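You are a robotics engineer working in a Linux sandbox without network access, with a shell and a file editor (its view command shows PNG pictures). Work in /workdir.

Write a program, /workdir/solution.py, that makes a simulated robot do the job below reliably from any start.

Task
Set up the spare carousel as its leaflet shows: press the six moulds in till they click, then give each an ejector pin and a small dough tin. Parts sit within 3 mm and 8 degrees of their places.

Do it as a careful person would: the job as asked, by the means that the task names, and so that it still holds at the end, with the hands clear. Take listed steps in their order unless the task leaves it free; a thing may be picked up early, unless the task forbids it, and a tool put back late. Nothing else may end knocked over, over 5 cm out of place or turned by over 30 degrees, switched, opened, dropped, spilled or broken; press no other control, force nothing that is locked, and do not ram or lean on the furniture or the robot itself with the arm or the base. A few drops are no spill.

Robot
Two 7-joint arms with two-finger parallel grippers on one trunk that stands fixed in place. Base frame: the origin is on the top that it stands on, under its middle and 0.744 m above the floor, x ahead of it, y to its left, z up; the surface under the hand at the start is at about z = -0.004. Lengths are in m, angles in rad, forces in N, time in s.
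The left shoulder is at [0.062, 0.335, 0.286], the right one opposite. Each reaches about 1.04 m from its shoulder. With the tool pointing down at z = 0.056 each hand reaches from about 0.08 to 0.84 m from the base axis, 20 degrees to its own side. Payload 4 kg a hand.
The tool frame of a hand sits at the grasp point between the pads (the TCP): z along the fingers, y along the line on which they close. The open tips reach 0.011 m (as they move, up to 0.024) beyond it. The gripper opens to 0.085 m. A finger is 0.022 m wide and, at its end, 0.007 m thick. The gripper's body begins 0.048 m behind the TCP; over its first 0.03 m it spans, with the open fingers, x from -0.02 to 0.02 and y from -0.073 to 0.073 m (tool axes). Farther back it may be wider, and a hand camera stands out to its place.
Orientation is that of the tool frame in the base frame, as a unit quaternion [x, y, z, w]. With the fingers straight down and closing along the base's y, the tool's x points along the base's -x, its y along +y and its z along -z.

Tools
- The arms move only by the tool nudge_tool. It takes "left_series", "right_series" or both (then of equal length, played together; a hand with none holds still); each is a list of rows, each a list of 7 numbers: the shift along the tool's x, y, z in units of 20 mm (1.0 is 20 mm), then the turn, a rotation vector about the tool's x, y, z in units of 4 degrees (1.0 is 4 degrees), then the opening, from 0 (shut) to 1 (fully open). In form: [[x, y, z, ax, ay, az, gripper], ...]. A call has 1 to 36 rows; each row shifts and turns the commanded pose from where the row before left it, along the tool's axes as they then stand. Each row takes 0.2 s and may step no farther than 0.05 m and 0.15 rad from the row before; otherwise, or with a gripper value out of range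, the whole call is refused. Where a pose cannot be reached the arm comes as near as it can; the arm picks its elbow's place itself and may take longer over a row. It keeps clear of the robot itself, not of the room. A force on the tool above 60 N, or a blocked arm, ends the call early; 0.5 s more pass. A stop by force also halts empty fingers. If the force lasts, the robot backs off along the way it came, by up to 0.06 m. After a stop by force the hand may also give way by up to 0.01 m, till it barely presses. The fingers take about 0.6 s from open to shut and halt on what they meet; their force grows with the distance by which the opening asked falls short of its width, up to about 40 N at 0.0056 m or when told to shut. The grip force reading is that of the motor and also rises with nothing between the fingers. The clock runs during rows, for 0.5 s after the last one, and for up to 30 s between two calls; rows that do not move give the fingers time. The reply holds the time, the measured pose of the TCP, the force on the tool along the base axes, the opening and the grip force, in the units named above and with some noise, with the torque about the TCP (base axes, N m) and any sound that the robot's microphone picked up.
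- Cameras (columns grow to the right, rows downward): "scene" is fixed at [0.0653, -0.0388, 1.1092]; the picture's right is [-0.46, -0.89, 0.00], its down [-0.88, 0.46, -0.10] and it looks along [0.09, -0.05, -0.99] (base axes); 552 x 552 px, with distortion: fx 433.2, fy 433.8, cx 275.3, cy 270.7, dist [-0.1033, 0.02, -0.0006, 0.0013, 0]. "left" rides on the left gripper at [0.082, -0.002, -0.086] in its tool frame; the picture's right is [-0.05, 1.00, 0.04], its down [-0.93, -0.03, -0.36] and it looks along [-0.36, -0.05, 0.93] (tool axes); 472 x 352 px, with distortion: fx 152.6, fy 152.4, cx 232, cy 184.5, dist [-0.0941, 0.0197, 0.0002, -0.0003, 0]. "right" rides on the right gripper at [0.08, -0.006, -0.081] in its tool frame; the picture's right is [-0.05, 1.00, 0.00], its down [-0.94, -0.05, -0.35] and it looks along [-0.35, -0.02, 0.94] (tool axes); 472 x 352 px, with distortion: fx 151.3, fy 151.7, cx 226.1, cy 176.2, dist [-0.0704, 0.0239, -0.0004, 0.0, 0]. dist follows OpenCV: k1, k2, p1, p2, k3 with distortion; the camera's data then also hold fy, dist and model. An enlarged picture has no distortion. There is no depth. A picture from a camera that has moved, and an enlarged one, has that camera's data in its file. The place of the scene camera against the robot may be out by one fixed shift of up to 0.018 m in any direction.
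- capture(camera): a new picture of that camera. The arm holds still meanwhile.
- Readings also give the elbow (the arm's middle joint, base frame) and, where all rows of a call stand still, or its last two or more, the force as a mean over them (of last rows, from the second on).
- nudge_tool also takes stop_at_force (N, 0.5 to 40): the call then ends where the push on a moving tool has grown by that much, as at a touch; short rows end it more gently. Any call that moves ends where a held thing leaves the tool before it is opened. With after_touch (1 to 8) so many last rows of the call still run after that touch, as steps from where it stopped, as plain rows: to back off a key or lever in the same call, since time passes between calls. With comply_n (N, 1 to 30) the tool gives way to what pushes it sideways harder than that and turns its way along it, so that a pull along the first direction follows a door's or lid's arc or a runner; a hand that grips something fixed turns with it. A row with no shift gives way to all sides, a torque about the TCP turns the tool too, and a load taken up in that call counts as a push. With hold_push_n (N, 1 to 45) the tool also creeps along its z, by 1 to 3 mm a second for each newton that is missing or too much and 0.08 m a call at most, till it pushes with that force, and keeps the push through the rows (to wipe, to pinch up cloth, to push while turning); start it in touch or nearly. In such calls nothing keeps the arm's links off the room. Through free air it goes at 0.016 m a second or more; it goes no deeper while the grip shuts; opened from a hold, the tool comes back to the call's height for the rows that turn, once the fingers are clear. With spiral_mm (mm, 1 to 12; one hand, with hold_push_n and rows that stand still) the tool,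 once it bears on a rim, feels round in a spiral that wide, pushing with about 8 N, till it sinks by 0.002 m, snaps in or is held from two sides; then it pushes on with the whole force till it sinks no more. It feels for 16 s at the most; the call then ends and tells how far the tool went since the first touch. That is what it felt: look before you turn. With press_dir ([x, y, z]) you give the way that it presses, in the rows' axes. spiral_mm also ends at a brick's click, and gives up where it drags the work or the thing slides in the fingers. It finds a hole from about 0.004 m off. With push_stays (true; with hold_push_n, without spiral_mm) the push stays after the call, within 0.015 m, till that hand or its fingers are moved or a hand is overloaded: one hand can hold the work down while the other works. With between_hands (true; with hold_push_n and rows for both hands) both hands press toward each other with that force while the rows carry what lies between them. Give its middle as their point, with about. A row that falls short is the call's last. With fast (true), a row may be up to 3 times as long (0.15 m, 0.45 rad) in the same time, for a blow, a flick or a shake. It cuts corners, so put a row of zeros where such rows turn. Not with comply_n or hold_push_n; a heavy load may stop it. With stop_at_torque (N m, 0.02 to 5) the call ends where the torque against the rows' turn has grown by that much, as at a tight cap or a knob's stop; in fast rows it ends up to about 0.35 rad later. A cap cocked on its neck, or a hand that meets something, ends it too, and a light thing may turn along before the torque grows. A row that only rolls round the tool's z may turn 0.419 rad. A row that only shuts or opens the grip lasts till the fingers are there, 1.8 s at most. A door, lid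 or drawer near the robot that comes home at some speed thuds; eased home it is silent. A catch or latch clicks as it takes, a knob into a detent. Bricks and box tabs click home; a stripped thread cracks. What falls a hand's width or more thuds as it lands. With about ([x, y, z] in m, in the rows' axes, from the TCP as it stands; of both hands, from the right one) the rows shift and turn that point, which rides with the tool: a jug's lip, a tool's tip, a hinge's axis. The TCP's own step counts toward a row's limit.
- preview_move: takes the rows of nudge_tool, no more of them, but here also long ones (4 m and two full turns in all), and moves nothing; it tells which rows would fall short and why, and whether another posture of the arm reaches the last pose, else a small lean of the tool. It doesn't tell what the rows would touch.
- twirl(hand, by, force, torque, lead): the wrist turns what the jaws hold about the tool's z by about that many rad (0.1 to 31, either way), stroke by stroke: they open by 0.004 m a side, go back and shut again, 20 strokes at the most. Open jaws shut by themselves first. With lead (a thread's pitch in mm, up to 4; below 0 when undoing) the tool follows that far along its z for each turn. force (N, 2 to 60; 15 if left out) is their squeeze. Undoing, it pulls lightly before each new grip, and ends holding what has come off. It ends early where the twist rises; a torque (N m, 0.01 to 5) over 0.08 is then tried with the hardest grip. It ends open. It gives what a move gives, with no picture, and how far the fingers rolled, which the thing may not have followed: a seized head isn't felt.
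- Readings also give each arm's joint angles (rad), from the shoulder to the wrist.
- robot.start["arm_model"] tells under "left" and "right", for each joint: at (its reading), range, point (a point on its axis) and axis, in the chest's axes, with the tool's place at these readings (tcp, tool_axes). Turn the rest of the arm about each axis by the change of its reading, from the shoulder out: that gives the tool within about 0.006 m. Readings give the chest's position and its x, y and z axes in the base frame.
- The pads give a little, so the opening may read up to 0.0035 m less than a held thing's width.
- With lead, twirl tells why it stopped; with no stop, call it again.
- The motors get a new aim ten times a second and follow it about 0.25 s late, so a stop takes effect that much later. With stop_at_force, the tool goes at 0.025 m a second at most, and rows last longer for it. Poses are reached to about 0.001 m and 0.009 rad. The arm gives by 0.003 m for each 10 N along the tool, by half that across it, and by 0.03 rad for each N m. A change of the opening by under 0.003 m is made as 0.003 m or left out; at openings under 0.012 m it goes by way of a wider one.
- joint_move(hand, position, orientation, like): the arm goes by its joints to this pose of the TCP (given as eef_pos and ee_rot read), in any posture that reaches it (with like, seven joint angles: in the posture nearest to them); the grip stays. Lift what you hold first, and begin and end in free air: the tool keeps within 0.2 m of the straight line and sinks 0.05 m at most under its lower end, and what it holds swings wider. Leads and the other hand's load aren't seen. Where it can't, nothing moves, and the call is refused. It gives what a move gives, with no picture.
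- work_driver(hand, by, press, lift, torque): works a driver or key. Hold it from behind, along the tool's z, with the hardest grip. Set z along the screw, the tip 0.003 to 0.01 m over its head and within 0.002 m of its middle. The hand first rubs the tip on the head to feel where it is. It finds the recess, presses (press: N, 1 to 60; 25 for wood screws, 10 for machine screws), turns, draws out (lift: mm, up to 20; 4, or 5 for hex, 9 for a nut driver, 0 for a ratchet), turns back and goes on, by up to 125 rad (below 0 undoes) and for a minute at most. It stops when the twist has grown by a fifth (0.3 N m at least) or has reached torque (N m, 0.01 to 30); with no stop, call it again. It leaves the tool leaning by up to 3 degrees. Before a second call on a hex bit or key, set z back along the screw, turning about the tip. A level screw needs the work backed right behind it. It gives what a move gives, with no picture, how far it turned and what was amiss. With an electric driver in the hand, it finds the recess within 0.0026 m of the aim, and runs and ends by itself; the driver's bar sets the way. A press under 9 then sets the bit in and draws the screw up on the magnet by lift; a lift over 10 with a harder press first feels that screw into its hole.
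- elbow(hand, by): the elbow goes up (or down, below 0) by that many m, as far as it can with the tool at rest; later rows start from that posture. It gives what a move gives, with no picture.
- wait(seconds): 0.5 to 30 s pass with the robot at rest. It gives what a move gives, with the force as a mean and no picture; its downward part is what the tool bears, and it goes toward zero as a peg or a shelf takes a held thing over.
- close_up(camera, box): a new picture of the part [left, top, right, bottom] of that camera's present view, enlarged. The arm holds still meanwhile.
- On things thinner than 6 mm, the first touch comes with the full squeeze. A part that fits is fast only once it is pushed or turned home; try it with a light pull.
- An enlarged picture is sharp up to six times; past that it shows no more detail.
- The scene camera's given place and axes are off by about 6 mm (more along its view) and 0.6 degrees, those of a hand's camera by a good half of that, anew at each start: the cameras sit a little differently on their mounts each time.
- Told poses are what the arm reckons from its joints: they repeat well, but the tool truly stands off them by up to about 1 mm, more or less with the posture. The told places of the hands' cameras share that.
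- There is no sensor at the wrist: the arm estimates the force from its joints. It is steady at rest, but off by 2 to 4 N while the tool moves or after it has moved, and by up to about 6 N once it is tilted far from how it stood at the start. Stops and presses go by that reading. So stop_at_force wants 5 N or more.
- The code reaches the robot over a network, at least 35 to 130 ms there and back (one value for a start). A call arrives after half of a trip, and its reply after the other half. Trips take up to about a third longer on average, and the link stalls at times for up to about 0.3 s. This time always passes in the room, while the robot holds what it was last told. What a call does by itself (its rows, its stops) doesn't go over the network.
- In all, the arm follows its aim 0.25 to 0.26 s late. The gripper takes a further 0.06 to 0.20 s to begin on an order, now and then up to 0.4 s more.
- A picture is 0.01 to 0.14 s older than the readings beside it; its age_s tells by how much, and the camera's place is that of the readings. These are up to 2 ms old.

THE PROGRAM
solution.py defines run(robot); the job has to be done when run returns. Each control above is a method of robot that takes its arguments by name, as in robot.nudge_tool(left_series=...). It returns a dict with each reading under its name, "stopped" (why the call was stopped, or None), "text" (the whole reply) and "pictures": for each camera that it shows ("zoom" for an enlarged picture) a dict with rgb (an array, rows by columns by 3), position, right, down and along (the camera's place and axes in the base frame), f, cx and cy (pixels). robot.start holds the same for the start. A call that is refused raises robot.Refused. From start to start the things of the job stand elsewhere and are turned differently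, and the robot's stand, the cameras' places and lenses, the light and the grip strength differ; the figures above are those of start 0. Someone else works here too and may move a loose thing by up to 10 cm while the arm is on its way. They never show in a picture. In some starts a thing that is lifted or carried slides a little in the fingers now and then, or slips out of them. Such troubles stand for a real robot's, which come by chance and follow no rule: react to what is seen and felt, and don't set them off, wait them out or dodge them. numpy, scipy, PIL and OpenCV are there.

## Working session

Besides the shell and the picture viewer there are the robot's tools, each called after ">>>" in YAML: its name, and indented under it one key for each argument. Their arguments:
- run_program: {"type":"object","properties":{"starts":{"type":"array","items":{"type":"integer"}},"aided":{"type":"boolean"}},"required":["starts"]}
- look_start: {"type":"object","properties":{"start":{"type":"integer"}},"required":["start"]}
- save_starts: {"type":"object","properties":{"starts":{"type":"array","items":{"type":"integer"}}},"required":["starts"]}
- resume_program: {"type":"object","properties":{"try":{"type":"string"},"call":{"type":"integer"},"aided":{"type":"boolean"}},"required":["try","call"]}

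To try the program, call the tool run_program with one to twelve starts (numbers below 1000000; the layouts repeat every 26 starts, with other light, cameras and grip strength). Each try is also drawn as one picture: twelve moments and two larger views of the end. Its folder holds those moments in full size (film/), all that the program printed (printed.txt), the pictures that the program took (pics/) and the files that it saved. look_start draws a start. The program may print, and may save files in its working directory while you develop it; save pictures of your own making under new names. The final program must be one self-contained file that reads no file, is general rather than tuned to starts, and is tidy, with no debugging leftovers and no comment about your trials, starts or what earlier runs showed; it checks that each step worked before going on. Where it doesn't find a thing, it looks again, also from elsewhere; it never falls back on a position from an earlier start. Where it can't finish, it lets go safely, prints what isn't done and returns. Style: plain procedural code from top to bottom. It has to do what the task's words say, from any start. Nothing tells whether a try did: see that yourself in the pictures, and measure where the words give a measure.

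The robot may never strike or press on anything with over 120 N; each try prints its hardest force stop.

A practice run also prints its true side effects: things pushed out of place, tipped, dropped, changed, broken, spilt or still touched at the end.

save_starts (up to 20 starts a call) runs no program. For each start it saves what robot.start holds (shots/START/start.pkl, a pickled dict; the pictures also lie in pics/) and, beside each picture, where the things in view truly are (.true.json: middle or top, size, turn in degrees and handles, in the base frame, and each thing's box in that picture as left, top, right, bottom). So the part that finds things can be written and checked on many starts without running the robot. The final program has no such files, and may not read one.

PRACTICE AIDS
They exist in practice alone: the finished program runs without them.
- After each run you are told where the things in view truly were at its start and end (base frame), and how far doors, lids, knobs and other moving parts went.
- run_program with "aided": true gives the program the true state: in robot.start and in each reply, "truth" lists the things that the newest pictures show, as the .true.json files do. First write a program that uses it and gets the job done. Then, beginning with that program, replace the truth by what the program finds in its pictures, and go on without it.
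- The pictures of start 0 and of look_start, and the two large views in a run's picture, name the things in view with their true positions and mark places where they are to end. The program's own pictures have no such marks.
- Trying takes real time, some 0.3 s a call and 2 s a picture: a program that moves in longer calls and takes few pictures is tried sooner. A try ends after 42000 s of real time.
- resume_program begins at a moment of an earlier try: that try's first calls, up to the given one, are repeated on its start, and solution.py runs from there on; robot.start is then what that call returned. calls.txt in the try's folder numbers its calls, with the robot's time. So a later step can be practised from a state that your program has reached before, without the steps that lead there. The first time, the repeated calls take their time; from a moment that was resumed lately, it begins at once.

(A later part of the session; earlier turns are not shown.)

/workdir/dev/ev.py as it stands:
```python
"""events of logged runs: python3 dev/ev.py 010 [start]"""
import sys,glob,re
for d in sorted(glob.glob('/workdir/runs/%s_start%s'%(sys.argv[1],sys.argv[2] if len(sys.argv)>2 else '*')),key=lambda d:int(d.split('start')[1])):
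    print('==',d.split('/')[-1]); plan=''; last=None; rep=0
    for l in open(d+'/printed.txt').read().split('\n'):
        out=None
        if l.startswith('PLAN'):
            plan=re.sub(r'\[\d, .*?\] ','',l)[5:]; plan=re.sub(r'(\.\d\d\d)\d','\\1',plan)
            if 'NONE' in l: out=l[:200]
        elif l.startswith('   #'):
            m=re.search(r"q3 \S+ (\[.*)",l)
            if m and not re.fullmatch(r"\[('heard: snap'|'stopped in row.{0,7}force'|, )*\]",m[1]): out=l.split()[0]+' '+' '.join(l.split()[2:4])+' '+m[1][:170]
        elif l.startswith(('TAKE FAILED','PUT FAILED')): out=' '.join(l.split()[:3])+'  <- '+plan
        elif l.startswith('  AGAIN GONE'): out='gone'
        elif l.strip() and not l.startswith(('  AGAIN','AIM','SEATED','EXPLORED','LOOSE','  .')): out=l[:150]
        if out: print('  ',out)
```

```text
============================================================================================================================================================================================================================================================================================================================================================================================================================================================================================================================================================================================================================================================================================================================================================================================================================================================================================================================================================================================================================================================================================================================================================================================================================================================================================================================================================================================================================================================================================================================================================

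start 10: the program ran to its end; ended at 499 s after 329 calls; force stops 0; side effects: small pin is still touched; picture: runs/011_start10/film.png
truly, at the start (base frame, m): steel ejector pin middle [0.125, -0.11, 0.015], turned -86.0 degrees; small dough tin middle [0.181, -0.391, 0.008], turned 29.0 degrees; steel ejector pin middle [0.209, 0.012, 0.015], turned -82.0 degrees; small dough tin middle [0.2, -0.475, 0.008], turned 68.0 degrees; steel ejector pin middle [0.155, -0.248, 0.015], turned -136.0 degrees; small dough tin middle [0.28, -0.363, 0.008], turned 100.0 degrees; steel ejector pin middle [0.446, 0.188, 0.015], turned -10.0 degrees; small dough tin middle [0.284, -0.465, 0.008], turned 146.0 degrees; steel ejector pin middle [0.164, -0.172, 0.015], turned -69.0 degrees; small dough tin middle [0.386, -0.34, 0.008], turned 12.0 degrees; steel ejector pin middle [0.472, 0.131, 0.015], turned -84.0 degrees; small dough tin middle [0.406, -0.417, 0.008], turned 95.0 degrees; small nylon mould middle [0.192, 0.125, 0.013], turned 159.0 degrees; small nylon mould middle [0.066, 0.138, 0.013], turned -6.0 degrees; small nylon mould middle [0.297, 0.038, 0.013], turned -99.0 degrees; small nylon mould middle [0.297, 0.169, 0.013], turned -18.0 degrees
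truly, at the end (base frame, m): steel ejector pin middle [0.125, -0.11, 0.015], turned -86.0 degrees; small dough tin middle [0.181, -0.391, 0.008], turned 29.0 degrees; steel ejector pin middle [0.085, -0.629, 0.336], turned 123.0 degrees; small dough tin middle [0.2, -0.475, 0.008], turned 68.0 degrees; steel ejector pin middle [0.155, -0.248, 0.015], turned -136.0 degrees; small dough tin middle [0.28, -0.363, 0.008], turned 100.0 degrees; steel ejector pin middle [0.446, 0.188, 0.015], turned -10.0 degrees; small dough tin middle [0.284, -0.465, 0.008], turned 146.0 degrees; steel ejector pin middle [0.164, -0.172, 0.015], turned -69.0 degrees; small dough tin middle [0.386, -0.34, 0.008], turned 12.0 degrees; steel ejector pin middle [0.472, 0.131, 0.015], turned -84.0 degrees; small dough tin middle [0.406, -0.417, 0.008], turned 95.0 degrees; small nylon mould middle [0.388, -0.153, 0.053], turned 174.0 degrees; small nylon mould middle [0.307, -0.119, 0.053], turned 4.0 degrees; small nylon mould middle [0.248, -0.26, 0.053], turned -135.0 degrees; small nylon mould middle [0.329, -0.294, 0.053], turned -62.0 degrees
m and 0.035 rad)']
   #325 490 r nudge n27 d[-20.4  -1.5  49. ] g16.3 {'stop_at_force': 5} -> [ 0.297  -0.1277  0.1486] F[-2.5, -0.5, -0.1] op 24.2/32 q3 -1.50 ['right hand out of reach, approached as far as the arm can: row 2 (row 2: joint 4 at its end (1 is at the shoulder); short by 0.003 m and 0.017 rad)']
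   #326 491 r nudge n4 d[ 26.4   0.7 -59.4] g16.3  -> [ 0.2968 -0.1281  0.2138] F[-1.1, 0.6, 0.7] op 24.2/32 q3 -1.94 
   #327 493 r nudge n6 d[-41.4  -0.4  57. ] g16.3  -> [ 0.2766 -0.1451  0.1473] F[-1.3, 1.8, -0.3] op 24.2/33 q3 -1.48 
PUT FAILED #327
STAGE FAILED pin
   #328 496 r jm [ 0.3121 -0.4811  0.2094] q [-0.88  0.34 -0.74  1.95  0.42  1.26 -0.49] -> [ 0.3119 -0.4809  0.2096] F[-0.1, -0.1, -1.5] op 24.2/33 q3 -0.69 
   #329 499 r jm [ 0.0863 -0.6289  0.37  ] q [-1.48 -0.03 -0.    1.69 -0.    1.48 -0.  ] -> [ 0.0856 -0.6285  0.3702] F[-1.2, 0.0, 0.0] op 24.2/32 q3 -0.01 
Not done: 6 of the six seats lack their pin.
Not done: 6 of the six seats lack their tin.
END #329
============================================================================================================================================================================================================================================================================================================================================================================================================================================================================================================================================================================================================================================================================================================================================================================================================================================================================================================================================================================================================================================================================================================================================================================================================================================================================================================================================================================================================================================================================================================================================================

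start 11: the program ran to its end; ended at 500 s after 337 calls; force stops 0; side effects: small pin is still touched; picture: runs/011_start11/film.png
truly, at the start (base frame, m): steel ejector pin middle [0.125, -0.21, 0.01], turned 123.0 degrees; small dough tin middle [0.175, -0.353, 0.003], turned -72.0 degrees; steel ejector pin middle [0.374, 0.097, 0.01], turned -112.0 degrees; small dough tin middle [0.198, -0.418, 0.003], turned 128.0 degrees; steel ejector pin middle [0.154, -0.029, 0.01], turned -121.0 degrees; small dough tin middle [0.262, -0.344, 0.003], turned -38.0 degrees; steel ejector pin middle [0.327, 0.091, 0.01], turned 93.0 degrees; small dough tin middle [0.265, -0.432, 0.003], turned -4.0 degrees; steel ejector pin middle [0.094, 0.19, 0.01], turned 109.0 degrees; small dough tin middle [0.364, -0.332, 0.003], turned 157.0 degrees; steel ejector pin middle [0.269, 0.094, 0.01], turned -132.0 degrees; small dough tin middle [0.374, -0.404, 0.003], turned 179.0 degrees; small nylon mould middle [0.233, 0.233, 0.008], turned 151.0 degrees; small nylon mould middle [0.534, 0.208, 0.008], turned 86.0 degrees; small nylon mould middle [0.03, 0.1, 0.008], turned 72.0 degrees; small nylon mould middle [0.343, 0.146, 0.008], turned -125.0 degrees
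truly, at the end (base frame, m): steel ejector pin middle [0.125, -0.21, 0.01], turned 123.0 degrees; small dough tin middle [0.175, -0.353, 0.003], turned -72.0 degrees; steel ejector pin middle [0.298, -0.046, 0.034], turned -108.0 degrees; small dough tin middle [0.198, -0.418, 0.003], turned 128.0 degrees; steel ejector pin middle [0.154, -0.029, 0.01], turned -121.0 degrees; small dough tin middle [0.262, -0.344, 0.003], turned -38.0 degrees; steel ejector pin middle [0.086, -0.629, 0.337], turned -52.0 degrees; small dough tin middle [0.265, -0.432, 0.003], turned -4.0 degrees; steel ejector pin middle [0.094, 0.19, 0.01], turned 109.0 degrees; small dough tin middle [0.364, -0.332, 0.003], turned 157.0 degrees; steel ejector pin middle [0.269, 0.094, 0.01], turned -132.0 degrees; small dough tin middle [0.374, -0.404, 0.003], turned 179.0 degrees; small nylon mould middle [0.297, -0.219, 0.047], turned 107.0 degrees; small nylon mould middle [0.222, -0.175, 0.047], turned 105.0 degrees; small nylon mould middle [0.298, -0.047, 0.047], turned 62.0 degrees; small nylon mould middle [0.223, -0.089, 0.047], turned -135.0 degrees
2, -0.6] op 23.7/33 q3 -1.49 ['right hand out of reach, approached as far as the arm can: row 1 (row 1: joint 4 at its end (1 is at the shoulder); short by 0.006 m and 0.017 rad)']
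   #334 491 r nudge n25 d[-23.1  -1.8  43.4] g15.8 {'stop_at_force': 5} -> [ 0.366  -0.1789  0.1364] F[0.7, 0.3, -1.3] op 23.7/33 q3 -1.50 ['right hand out of reach, approached as far as the arm can: row 3 (row 3: joint 4 at its end (1 is at the shoulder); short by 0.004 m and 0.017 rad)']
   #335 492 r nudge n4 d[ 29.6   0.9 -57.9] g15.8  -> [ 0.3649 -0.1794  0.2022] F[0.8, 0.5, -2.0] op 23.7/33 q3 -1.83 
   #336 494 r nudge n6 d[-48.7   0.2  50.8] g15.8  -> [ 0.3368 -0.1964  0.1384] F[1.0, 0.6, -1.8] op 23.7/33 q3 -1.50 
PUT FAILED #336
STAGE FAILED pin
   #337 500 r jm [ 0.0863 -0.6289  0.37  ] q [-1.48 -0.03 -0.    1.69 -0.    1.48 -0.  ] -> [ 0.0865 -0.6287  0.3704] F[1.6, 1.0, -1.5] op 23.7/33 q3 -0.15 
Not done: 5 of the six seats lack their pin.
Not done: 6 of the six seats lack their tin.
END #337
============================================================================================================================================================================================================================================================================================================================================================================================================================================================================================================================================================================================================================================================================================================================================================================================================================================================================================================================================================================================================================================================================================================================================================================================================================================================================================================================================================================================================================================================================================================================================================

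start 12: the program ran to its end; ended at 1052 s after 684 calls; force stops 0; side effects: none; picture: runs/011_start12/film.png
truly, at the start (base frame, m): steel ejector pin middle [0.155, -0.154, 0.014], turned -94.0 degrees; small dough tin middle [0.112, -0.5, 0.009], turned -90.0 degrees; steel ejector pin middle [0.153, -0.247, 0.014], turned 16.0 degrees; small dough tin middle [0.108, -0.57, 0.009], turned -177.0 degrees; steel ejector pin middle [0.091, -0.103, 0.014], turned 175.0 degrees; small dough tin middle [0.203, -0.511, 0.009], turned 136.0 degrees; steel ejector pin middle [0.162, -0.198, 0.014], turned 51.0 degrees; small dough tin middle [0.154, -0.613, 0.009], turned 107.0 degrees; steel ejector pin middle [0.386, -0.174, 0.014], turned -165.0 degrees; small dough tin middle [0.259, -0.547, 0.009], turned 148.0 degrees; steel ejector pin middle [0.501, 0.047, 0.014], turned 66.0 degrees; small dough tin middle [0.241, -0.632, 0.009], turned -99.0 degrees; small nylon mould middle [0.222, -0.025, 0.012], turned -94.0 degrees; small nylon mould middle [0.37, 0.082, 0.012], turned -94.0 degrees; small nylon mould middle [0.302, 0.03, 0.012], turned -20.0 degrees; small nylon mould middle [0.141, 0.098, 0.012], turned 132.0 degrees
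truly, at the end (base frame, m): small dough tin middle [0.112, -0.5, 0.009], turned -90.0 degrees; small dough tin middle [0.29, -0.355, 0.062], turned -110.0 degrees; small dough tin middle [0.224, -0.311, 0.062], turned -155.0 degrees; small dough tin middle [0.303, -0.198, 0.062], turned -132.0 degrees; small dough tin middle [0.368, -0.243, 0.062], turned -20.0 degrees; small nylon mould middle [0.225, -0.311, 0.048], turned -98.0 degrees; small nylon mould middle [0.303, -0.198, 0.048], turned -130.0 degrees; small nylon mould middle [0.232, -0.232, 0.048], turned -72.0 degrees; small nylon mould middle [0.362, -0.322, 0.049], turned -121.0 degrees; small nylon mould middle [0.29, -0.356, 0.048], turned 158.0 degrees; small nylon mould middle [0.369, -0.243, 0.048], turned -5.0 degrees; steel nozzle middle [0.261, 0.585, 0.026], turned -85.0 degrees; steel nozzle middle [0.323, 0.59, 0.026], turned -85.0 degrees; nozzle rack middle [0.323, 0.59, 0.013], turned -85.0 degrees; steel nozzle middle [0.386, 0.596, 0.026], turned -85.0 degrees; dark baking tray middle [0.178, -0.554, 0.002], turned -106.0 degrees
81  0.0883] F[1.6, -1.5, 0.0] op 57.7/0 q3 -0.01 
   #680 1045 r nudge n3 d[-16.1  -0.  -39.9] g57.0  -> [ 0.2305 -0.3076  0.1323] F[0.0, -3.2, 0.1] op 57.7/0 q3 -0.02 
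   #681 1046 r nudge n3 d[  6.3   0.8 -56.9] g57.0  -> [ 0.256  -0.2991  0.1825] F[0.4, -2.2, -1.7] op 57.7/0 q3 -0.03 
   #682 look
SEATED tin [-0.3   0.15  0.  ] 0.80 [0.6002 0.4732 1.1314] [0. 0. 1.] 0.80
PLAN #682 tin [3, 3, 3, 3, 3, 0] NONE mould  | pin  | tin 108,-498(0.50)
PLAN #682 tin [3, 3, 3, 3, 3, 0] NONE mould  | pin  | tin 108,-498(0.50)
STAGE FAILED tin
   #683 1050 r jm [ 0.2707 -0.4933  0.2658] q [-0.64  0.1  -0.01  1.92  0.03  1.31  0.04] -> [ 0.2709 -0.4937  0.2658] F[0.5, -0.3, 0.3] op 57.7/0 q3 -0.00 
   #684 1052 r jm [ 0.0863 -0.6289  0.37  ] q [-1.48 -0.03 -0.    1.69 -0.    1.48 -0.  ] -> [ 0.0862 -0.6287  0.3697] F[1.3, 0.0, -0.6] op 57.7/0 q3 0.05 
Not done: 1 of the six seats lack their mould.
Not done: 1 of the six seats lack their pin.
Not done: 1 of the six seats lack their tin.
END #684
============================================================================================================================================================================================================================================================================================================================================================================================================================================================================================================================================================================================================================================================================================================================================================================================================================================================================================================================================================================================================================================================================================================================================================================================================================================================================================================================================================================================================================================================================================================================================================

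start 13: the program ran to its end; ended at 514 s after 302 calls; force stops 0; side effects: small mould is still touched; picture: runs/011_start13/film.png
truly, at the start (base frame, m): steel ejector pin middle [0.048, -0.16, 0.013], turned 37.0 degrees; small dough tin middle [0.123, -0.483, 0.007], turned 165.0 degrees; steel ejector pin middle [0.423, -0.156, 0.013], turned -79.0 degrees; small dough tin middle [0.095, -0.543, 0.007], turned 163.0 degrees; steel ejector pin middle [0.442, -0.096, 0.013], turned -137.0 degrees; small dough tin middle [0.206, -0.512, 0.007], turned 93.0 degrees; steel ejector pin middle [0.2, -0.144, 0.013], turned 111.0 degrees; small dough tin middle [0.178, -0.608, 0.007], turned -126.0 degrees; steel ejector pin middle [0.491, -0.058, 0.013], turned -31.0 degrees; small dough tin middle [0.278, -0.534, 0.007], turned 45.0 degrees; steel ejector pin middle [0.16, 0.023, 0.013], turned 27.0 degrees; small dough tin middle [0.254, -0.603, 0.007], turned -32.0 degrees; small nylon mould middle [0.34, 0.05, 0.011], turned -83.0 degrees; small nylon mould middle [0.26, 0.069, 0.011], turned -94.0 degrees; small nylon mould middle [0.32, -0.023, 0.011], turned -117.0 degrees; small nylon mould middle [0.414, 0.016, 0.011], turned -146.0 degrees
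truly, at the end (base frame, m): steel ejector pin middle [0.048, -0.16, 0.013], turned 37.0 degrees; small dough tin middle [0.123, -0.483, 0.007], turned 165.0 degrees; steel ejector pin middle [0.423, -0.156, 0.013], turned -79.0 degrees; small dough tin middle [0.095, -0.543, 0.007], turned 163.0 degrees; steel ejector pin middle [0.442, -0.096, 0.013], turned -137.0 degrees; small dough tin middle [0.206, -0.512, 0.007], turned 93.0 degrees; steel ejector pin middle [0.2, -0.144, 0.013], turned 111.0 degrees; small dough tin middle [0.178, -0.608, 0.007], turned -126.0 degrees; steel ejector pin middle [0.491, -0.058, 0.013], turned -31.0 degrees; small dough tin middle [0.278, -0.534, 0.007], turned 45.0 degrees; steel ejector pin middle [0.16, 0.023, 0.013], turned 27.0 degrees; small dough tin middle [0.254, -0.603, 0.007], turned -32.0 degrees; small nylon mould middle [0.294, -0.191, 0.049], turned -73.0 degrees; small nylon mould middle [0.358, -0.245, 0.049], turned -112.0 degrees; small nylon mould middle [0.215, -0.219, 0.049], turned -125.0 degrees; small nylon mould middle [0.343, -0.328, 0.049], turned -178.0 degrees
op 54.2/47 q3 -0.05 ['stopped in row 3 (..force']
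   #298 506 r nudge n3 d[0. 0. 0.] g44.2 {'hold_push_n': 12, 'spiral_mm': 4} -> [ 0.3421 -0.3264  0.094 ] F[-2.5, -2.9, 9.4] op 54.2/47 q3 -0.06 ['the right tool went since the first touch: [-0.0006, 0.0009, 0.0]']
   #299 507 r nudge n2 d[  0.    0.2 -39. ] g44.2  -> [ 0.3429 -0.3258  0.1304] F[-1.4, -0.7, -2.0] op 54.2/48 q3 -0.07 
   #300 508 r nudge n3 d[-41.2   1.8   2.2] g44.2  -> [ 0.3052 -0.3424  0.1278] F[1.3, 0.7, -1.5] op 54.2/47 q3 -0.06 
PUT FAILED #300
STAGE FAILED mould
   #301 510 r jm [ 0.2747 -0.5399  0.2349] q [-0.8   0.08 -0.03  2.03  0.01  1.04  0.2 ] -> [ 0.2745 -0.5399  0.2349] F[1.4, 0.5, -1.6] op 54.2/47 q3 0.10 
   #302 514 r jm [ 0.0863 -0.6289  0.37  ] q [-1.48 -0.03 -0.    1.69 -0.    1.48 -0.  ] -> [ 0.0869 -0.6289  0.3702] F[0.1, -0.8, -1.1] op 54.2/48 q3 0.02 
Not done: 3 of the six seats lack their mould.
Not done: 6 of the six seats lack their pin.
Not done: 6 of the six seats lack their tin.
END #302
===========================================================================================================================================================================================================================================================================================================================================================================================================================================================================================================================================================================================================================================================================================================================================================================================================================================================================================================================================================================================================================================================================================================================================================================================================================================================================================================================================================================================================================================================================================================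=================================================

start 14: the program ran to its end; ended at 600 s after 391 calls; force stops 0; side effects: small pin is still touched; picture: runs/011_start14/film.png
truly, at the start (base frame, m): steel ejector pin middle [0.203, 0.06, 0.012], turned 54.0 degrees; small dough tin middle [0.268, -0.209, 0.006], turned -153.0 degrees; steel ejector pin middle [0.453, 0.08, 0.012], turned 38.0 degrees; small dough tin middle [0.262, -0.276, 0.006], turned -104.0 degrees; steel ejector pin middle [0.217, 0.309, 0.012], turned -50.0 degrees; small dough tin middle [0.344, -0.204, 0.006], turned -101.0 degrees; steel ejector pin middle [0.121, 0.241, 0.012], turned 96.0 degrees; small dough tin middle [0.344, -0.288, 0.006], turned -134.0 degrees; steel ejector pin middle [0.345, 0.2, 0.012], turned 101.0 degrees; small dough tin middle [0.415, -0.196, 0.006], turned -1.0 degrees; steel ejector pin middle [0.109, 0.067, 0.012], turned 107.0 degrees; small dough tin middle [0.428, -0.278, 0.006], turned -39.0 degrees; small nylon mould middle [0.027, 0.167, 0.01], turned 63.0 degrees; small nylon mould middle [0.187, 0.236, 0.01], turned -76.0 degrees; small nylon mould middle [0.158, -0.024, 0.01], turned 120.0 degrees; small nylon mould middle [0.293, 0.289, 0.01], turned 53.0 degrees
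truly, at the end (base frame, m): steel ejector pin middle [0.41, 0.031, 0.036], turned 16.0 degrees; small dough tin middle [0.268, -0.209, 0.006], turned -153.0 degrees; steel ejector pin middle [0.087, -0.629, 0.336], turned -108.0 degrees; small dough tin middle [0.262, -0.276, 0.006], turned -104.0 degrees; steel ejector pin middle [0.266, 0.007, 0.036], turned -67.0 degrees; small dough tin middle [0.344, -0.204, 0.006], turned -101.0 degrees; steel ejector pin middle [0.121, 0.241, 0.012], turned 96.0 degrees; small dough tin middle [0.344, -0.288, 0.006], turned -134.0 degrees; steel ejector pin middle [0.358, -0.106, 0.036], turned 82.0 degrees; small dough tin middle [0.415, -0.196, 0.006], turned -1.0 degrees; steel ejector pin middle [0.28, -0.076, 0.036], turned 74.0 degrees; small dough tin middle [0.428, -0.278, 0.006], turned -39.0 degrees; small nylon mould middle [0.424, -0.052, 0.048], turned -50.0 degrees; small nylon mould middle [0.359, -0.106, 0.048], turned -86.0 degrees; small nylon mould middle [0.41, 0.031, 0.048], turned 140.0 degrees; small nylon mould middle [0.331, 0.061, 0.048], turned 22.0 degrees
2 (..force']
   #386 588 r nudge n4 d[ 35.2   2.5 -54.6] g15.3  -> [ 0.4171 -0.0555  0.1699] F[0.9, -1.2, -0.8] op 22.9/25 q3 0.09 
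   #387 591 r nudge n8 d[-40.2   1.5  17.9] g15.3  -> [ 0.393  -0.0782  0.1398] F[0.2, -0.3, 0.0] op 22.9/26 q3 0.08 
PUT FAILED #387
STAGE FAILED pin
   #388 592 r jm [ 0.3876 -0.0849  0.24  ] q [0.64 0.31 0.   1.72 0.   1.12 0.06] -> [ 0.3876 -0.0854  0.2408] F[0.2, -0.3, -0.9] op 22.9/25 q3 -0.02 
   #389 595 r jm [ 0.4374 -0.355   0.2872] q [-0.07  0.19  0.    1.71  0.    1.24  0.04] -> [ 0.4374 -0.3553  0.2871] F[0.9, 0.0, 0.4] op 22.9/25 q3 0.02 
   #390 598 r jm [ 0.3042 -0.5689  0.3308] q [-0.77  0.08  0.    1.7   0.    1.36  0.02] -> [ 0.3042 -0.5695  0.3306] F[0.5, 0.3, 0.0] op 22.9/24 q3 0.07 
   #391 600 r jm [ 0.0863 -0.6289  0.37  ] q [-1.48 -0.03 -0.    1.69 -0.    1.48 -0.  ] -> [ 0.0863 -0.6287  0.37  ] F[0.8, -1.5, 0.3] op 22.9/25 q3 0.08 
Not done: 2 of the six seats lack their pin.
Not done: 6 of the six seats lack their tin.
END #391
============================================================================================================================================================================================================================================================================================================================================================================================================================================================================================================================================================================================================================================================================================================================================================================================================================================================================================================================================================================================================================================================================================================================================================================================================================================================================================================================================================================================================================================================================================================================================================
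```

```bash
cd /workdir/dev; sed -i 's/stopped in row.{0,5}force/stopped in row.{0,7}force/' ev.py; for s in 1 2 4 5 12; do python3 ev.py 011 $s | grep -v -E 'Not done|END|STAGE' | cut -c1-130 | sed 's/the commanded pose.*//' | head -14; done; for s in 6 13 10 11 14; do echo == $s; grep -c 'left the tool' ../runs/011_start$s/printed.txt; grep -E '^AIM' ../runs/011_start$s/printed.txt | sed -E 's/([0-9]\.[0-9][0-9])[0-9]+/\1/g; s/ +/ /g' | tail -3 | head -2; done
```

```text
== 011_start1
   gone
   TAKE FAILED #365  <- #352 pin left [ 0.164 -0.238  0.034] seat 2 lean -12 cost 0.95
   gone
   TAKE FAILED #388  <- #383 pin left [0.357 0.492 0.034] seat 2 lean 12 cost 1.39
   PLAN #388 pin [2, 2, 1, 2, 2, 2] NONE mould  | pin 858,-219(0.41) | tin 460,-310(0.52) 363,-346(0.51) 504,-398(0.49) 422,-427(0
   PLAN #388 pin [2, 2, 1, 2, 2, 2] NONE mould  | pin 858,-219(0.41) | tin 460,-310(0.52) 363,-346(0.51) 504,-398(0.49) 422,-427(0
   PLAN #495 tin [3, 3, 1, 3, 3, 3] NONE mould  | pin 858,-219(0.41) | tin 504,-398(0.49)
   PLAN #495 tin [3, 3, 1, 3, 3, 3] NONE mould  | pin 858,-219(0.41) | tin 504,-398(0.49)
   ===============================================================================================================================
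== 011_start2
   gone
   TAKE FAILED #337  <- #332 pin right [0.329 0.005 0.030] seat 5 lean 0 cost 0.48
   ===============================================================================================================================
== 011_start4
   TAKE FAILED #183  <- #171 mould left [0.404 0.423 0.030] seat 0 lean 0 cost 0.00
   ===============================================================================================================================
== 011_start5
   #158 l jm ['heard: thud', 'stopped (left hand): the held thing left the tool; 
   TRAVEL FAILED #158 left [ 0.2305 -0.066   0.1293]
   PUT FAILED #158  <- #147 mould left [0.417 0.237 0.027] seat 2 lean 0 cost 0.00
   SEARCH #158 mould [ 0.3344  0.0264 -0.0064]
   #276 r nudge ['heard: thud']
   TAKE FAILED #276  <- #261 mould right [0.098 0.168 0.027] seat 4 lean 0 cost 0.43
   SEARCH #276 mould [ 0.0967  0.1682 -0.0064]
   #277 r jm ['stopped (right hand): the held thing left the tool; 
   TRAVEL FAILED #277 right [0.0949 0.1433 0.25  ]
   PUT FAILED #551  <- #531 tin right [ 0.303 -0.429  0.014] seat 3 lean -12 cost 0.19
   SEARCH #551 tin [ 0.2573 -0.177  -0.0064]
   PLAN #603 tin [3, 3, 3, 2, 3, 3] NONE mould  | pin 514,-231(0.39) | tin 
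   SEARCH #603 tin [ 0.3173 -0.145   0.0396]
== 011_start12
   PUT FAILED #292  <- #262 mould left [0.141 0.096 0.028] seat 5 lean -12 cost 0.25
   SEARCH #292 mould [ 0.373  -0.3131 -0.0034]
   PLAN #351 mould [1, 1, 1, 1, 1, 0] NONE mould  | pin 92,-102(0.51) 157,-155(0.56) 500,46(0.50) 386,-174(0.64) 163,-200(0.48) 15
   SEARCH #351 mould [ 0.2975 -0.2772  0.0395]
   PLAN #406 mould [1, 1, 1, 1, 1, 0] NONE mould  | pin 92,-102(0.57) 501,46(0.53) 157,-156(0.39) 387,-174(0.62) 163,-200(0.44) 15
   gone
   TAKE FAILED #457  <- #450 pin right [ 0.092 -0.102  0.032] seat 2 lean -12 cost 0.92
   SEARCH #457 pin [ 0.0946 -0.1012 -0.0034]
   PLAN #527 pin [2, 2, 2, 2, 2, 0] NONE mould  | pin  | tin 240,-634(0.52) 257,-549(0.56) 202,-513(0.53) 106,-572(0.54) 152,-614(
   SEARCH #527 pin [ 0.2975 -0.2772  0.0395]
   PLAN #576 pin [2, 2, 2, 2, 2, 0] NONE mould  | pin  | tin 258,-550(0.54) 240,-634(0.56) 201,-513(0.52) 106,-571(0.53) 152,-614(
   PLAN #682 tin [3, 3, 3, 3, 3, 0] NONE mould  | pin  | tin 108,-498(0.50)
   PLAN #682 tin [3, 3, 3, 3, 3, 0] NONE mould  | pin  | tin 108,-498(0.50)
== 6
0
AIM held exp [ 0.29 -0. 6.45] got [ 0.20 -0.03 6.35] axis [-0.00 0.00 -1. ] [-0.01 0.00 -0.99] share 0.55 target [-3.06 -0.94 0.00] 0.25
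AIM held exp [ 0.20 -0.03 6.35] got [-0.52 0.16 1.65] axis [-0.01 0.00 -0.99] [ 0.00 -0.00 -1. ] share 0.55 target [-2.67 -0.70 0.01] 0.25
== 13
0
AIM held exp [ 0.07 -0. 6.60] got [0.05 0.81 6.41] axis [-0. -0.00 -1. ] [-0.00 0. -1. ] share 0.54 target [-3.37 0.78 -0.01 ] 0.26
AIM held exp [0.05 0.81 6.41] got [-0.35 0.89 5.00] axis [-0.00 0. -1. ] [-0.00 0.00 -1. ] share 0.56 target [-4.73 -0.85 -0.02 ] 0.27
== 10
0
AIM held exp [-0.39 0. 15.00] got [-2.83 -0.26 17.43] axis [ 0.00 -0.00 -1. ] [ 0.56 0.14 -0.81] share 0.49 target [-0.10 -0.34 -0.00] 0.57
AIM held exp [-2.83 -0.26 17.43] got [-1.26 -0.26 15.25] axis [ 0.56 0.14 -0.81] [ 0.61 0.02 -0.79] share 0.49 target [-0.06 -0.31 -0.00] 0.61
== 11
0
AIM held exp [-0.07 -0. 14.75] got [-0.36 0.21 12.59] axis [ 0.00 0.00 -1. ] [ 0.55 0.02 -0.83] share 0.44 target [-0.20 -0.23 -0.00] 0.61
AIM held exp [-0.36 0.21 12.59] got [-2.48 0.35 17.15] axis [ 0.55 0.02 -0.83] [ 0.67 0.06 -0.73] share 0.43 target [-0.05 -0.20 -0.00] 0.61
== 14
0
AIM held exp [ 0.03 -0. 14.87] got [-6.13 0.26 22.28] axis [ 0. 0. -1.] [ 0.58 0.03 -0.81 ] share 0.45 target [0.08 0.13 0.00] 0.62
AIM held exp [-6.13 0.26 22.28] got [-7.45 0.18 24.09] axis [ 0.58 0.03 -0.81 ] [ 0.59 0.05 -0.80] share 0.43 target [ 0.01 0.21 -0.00] 0.61
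```

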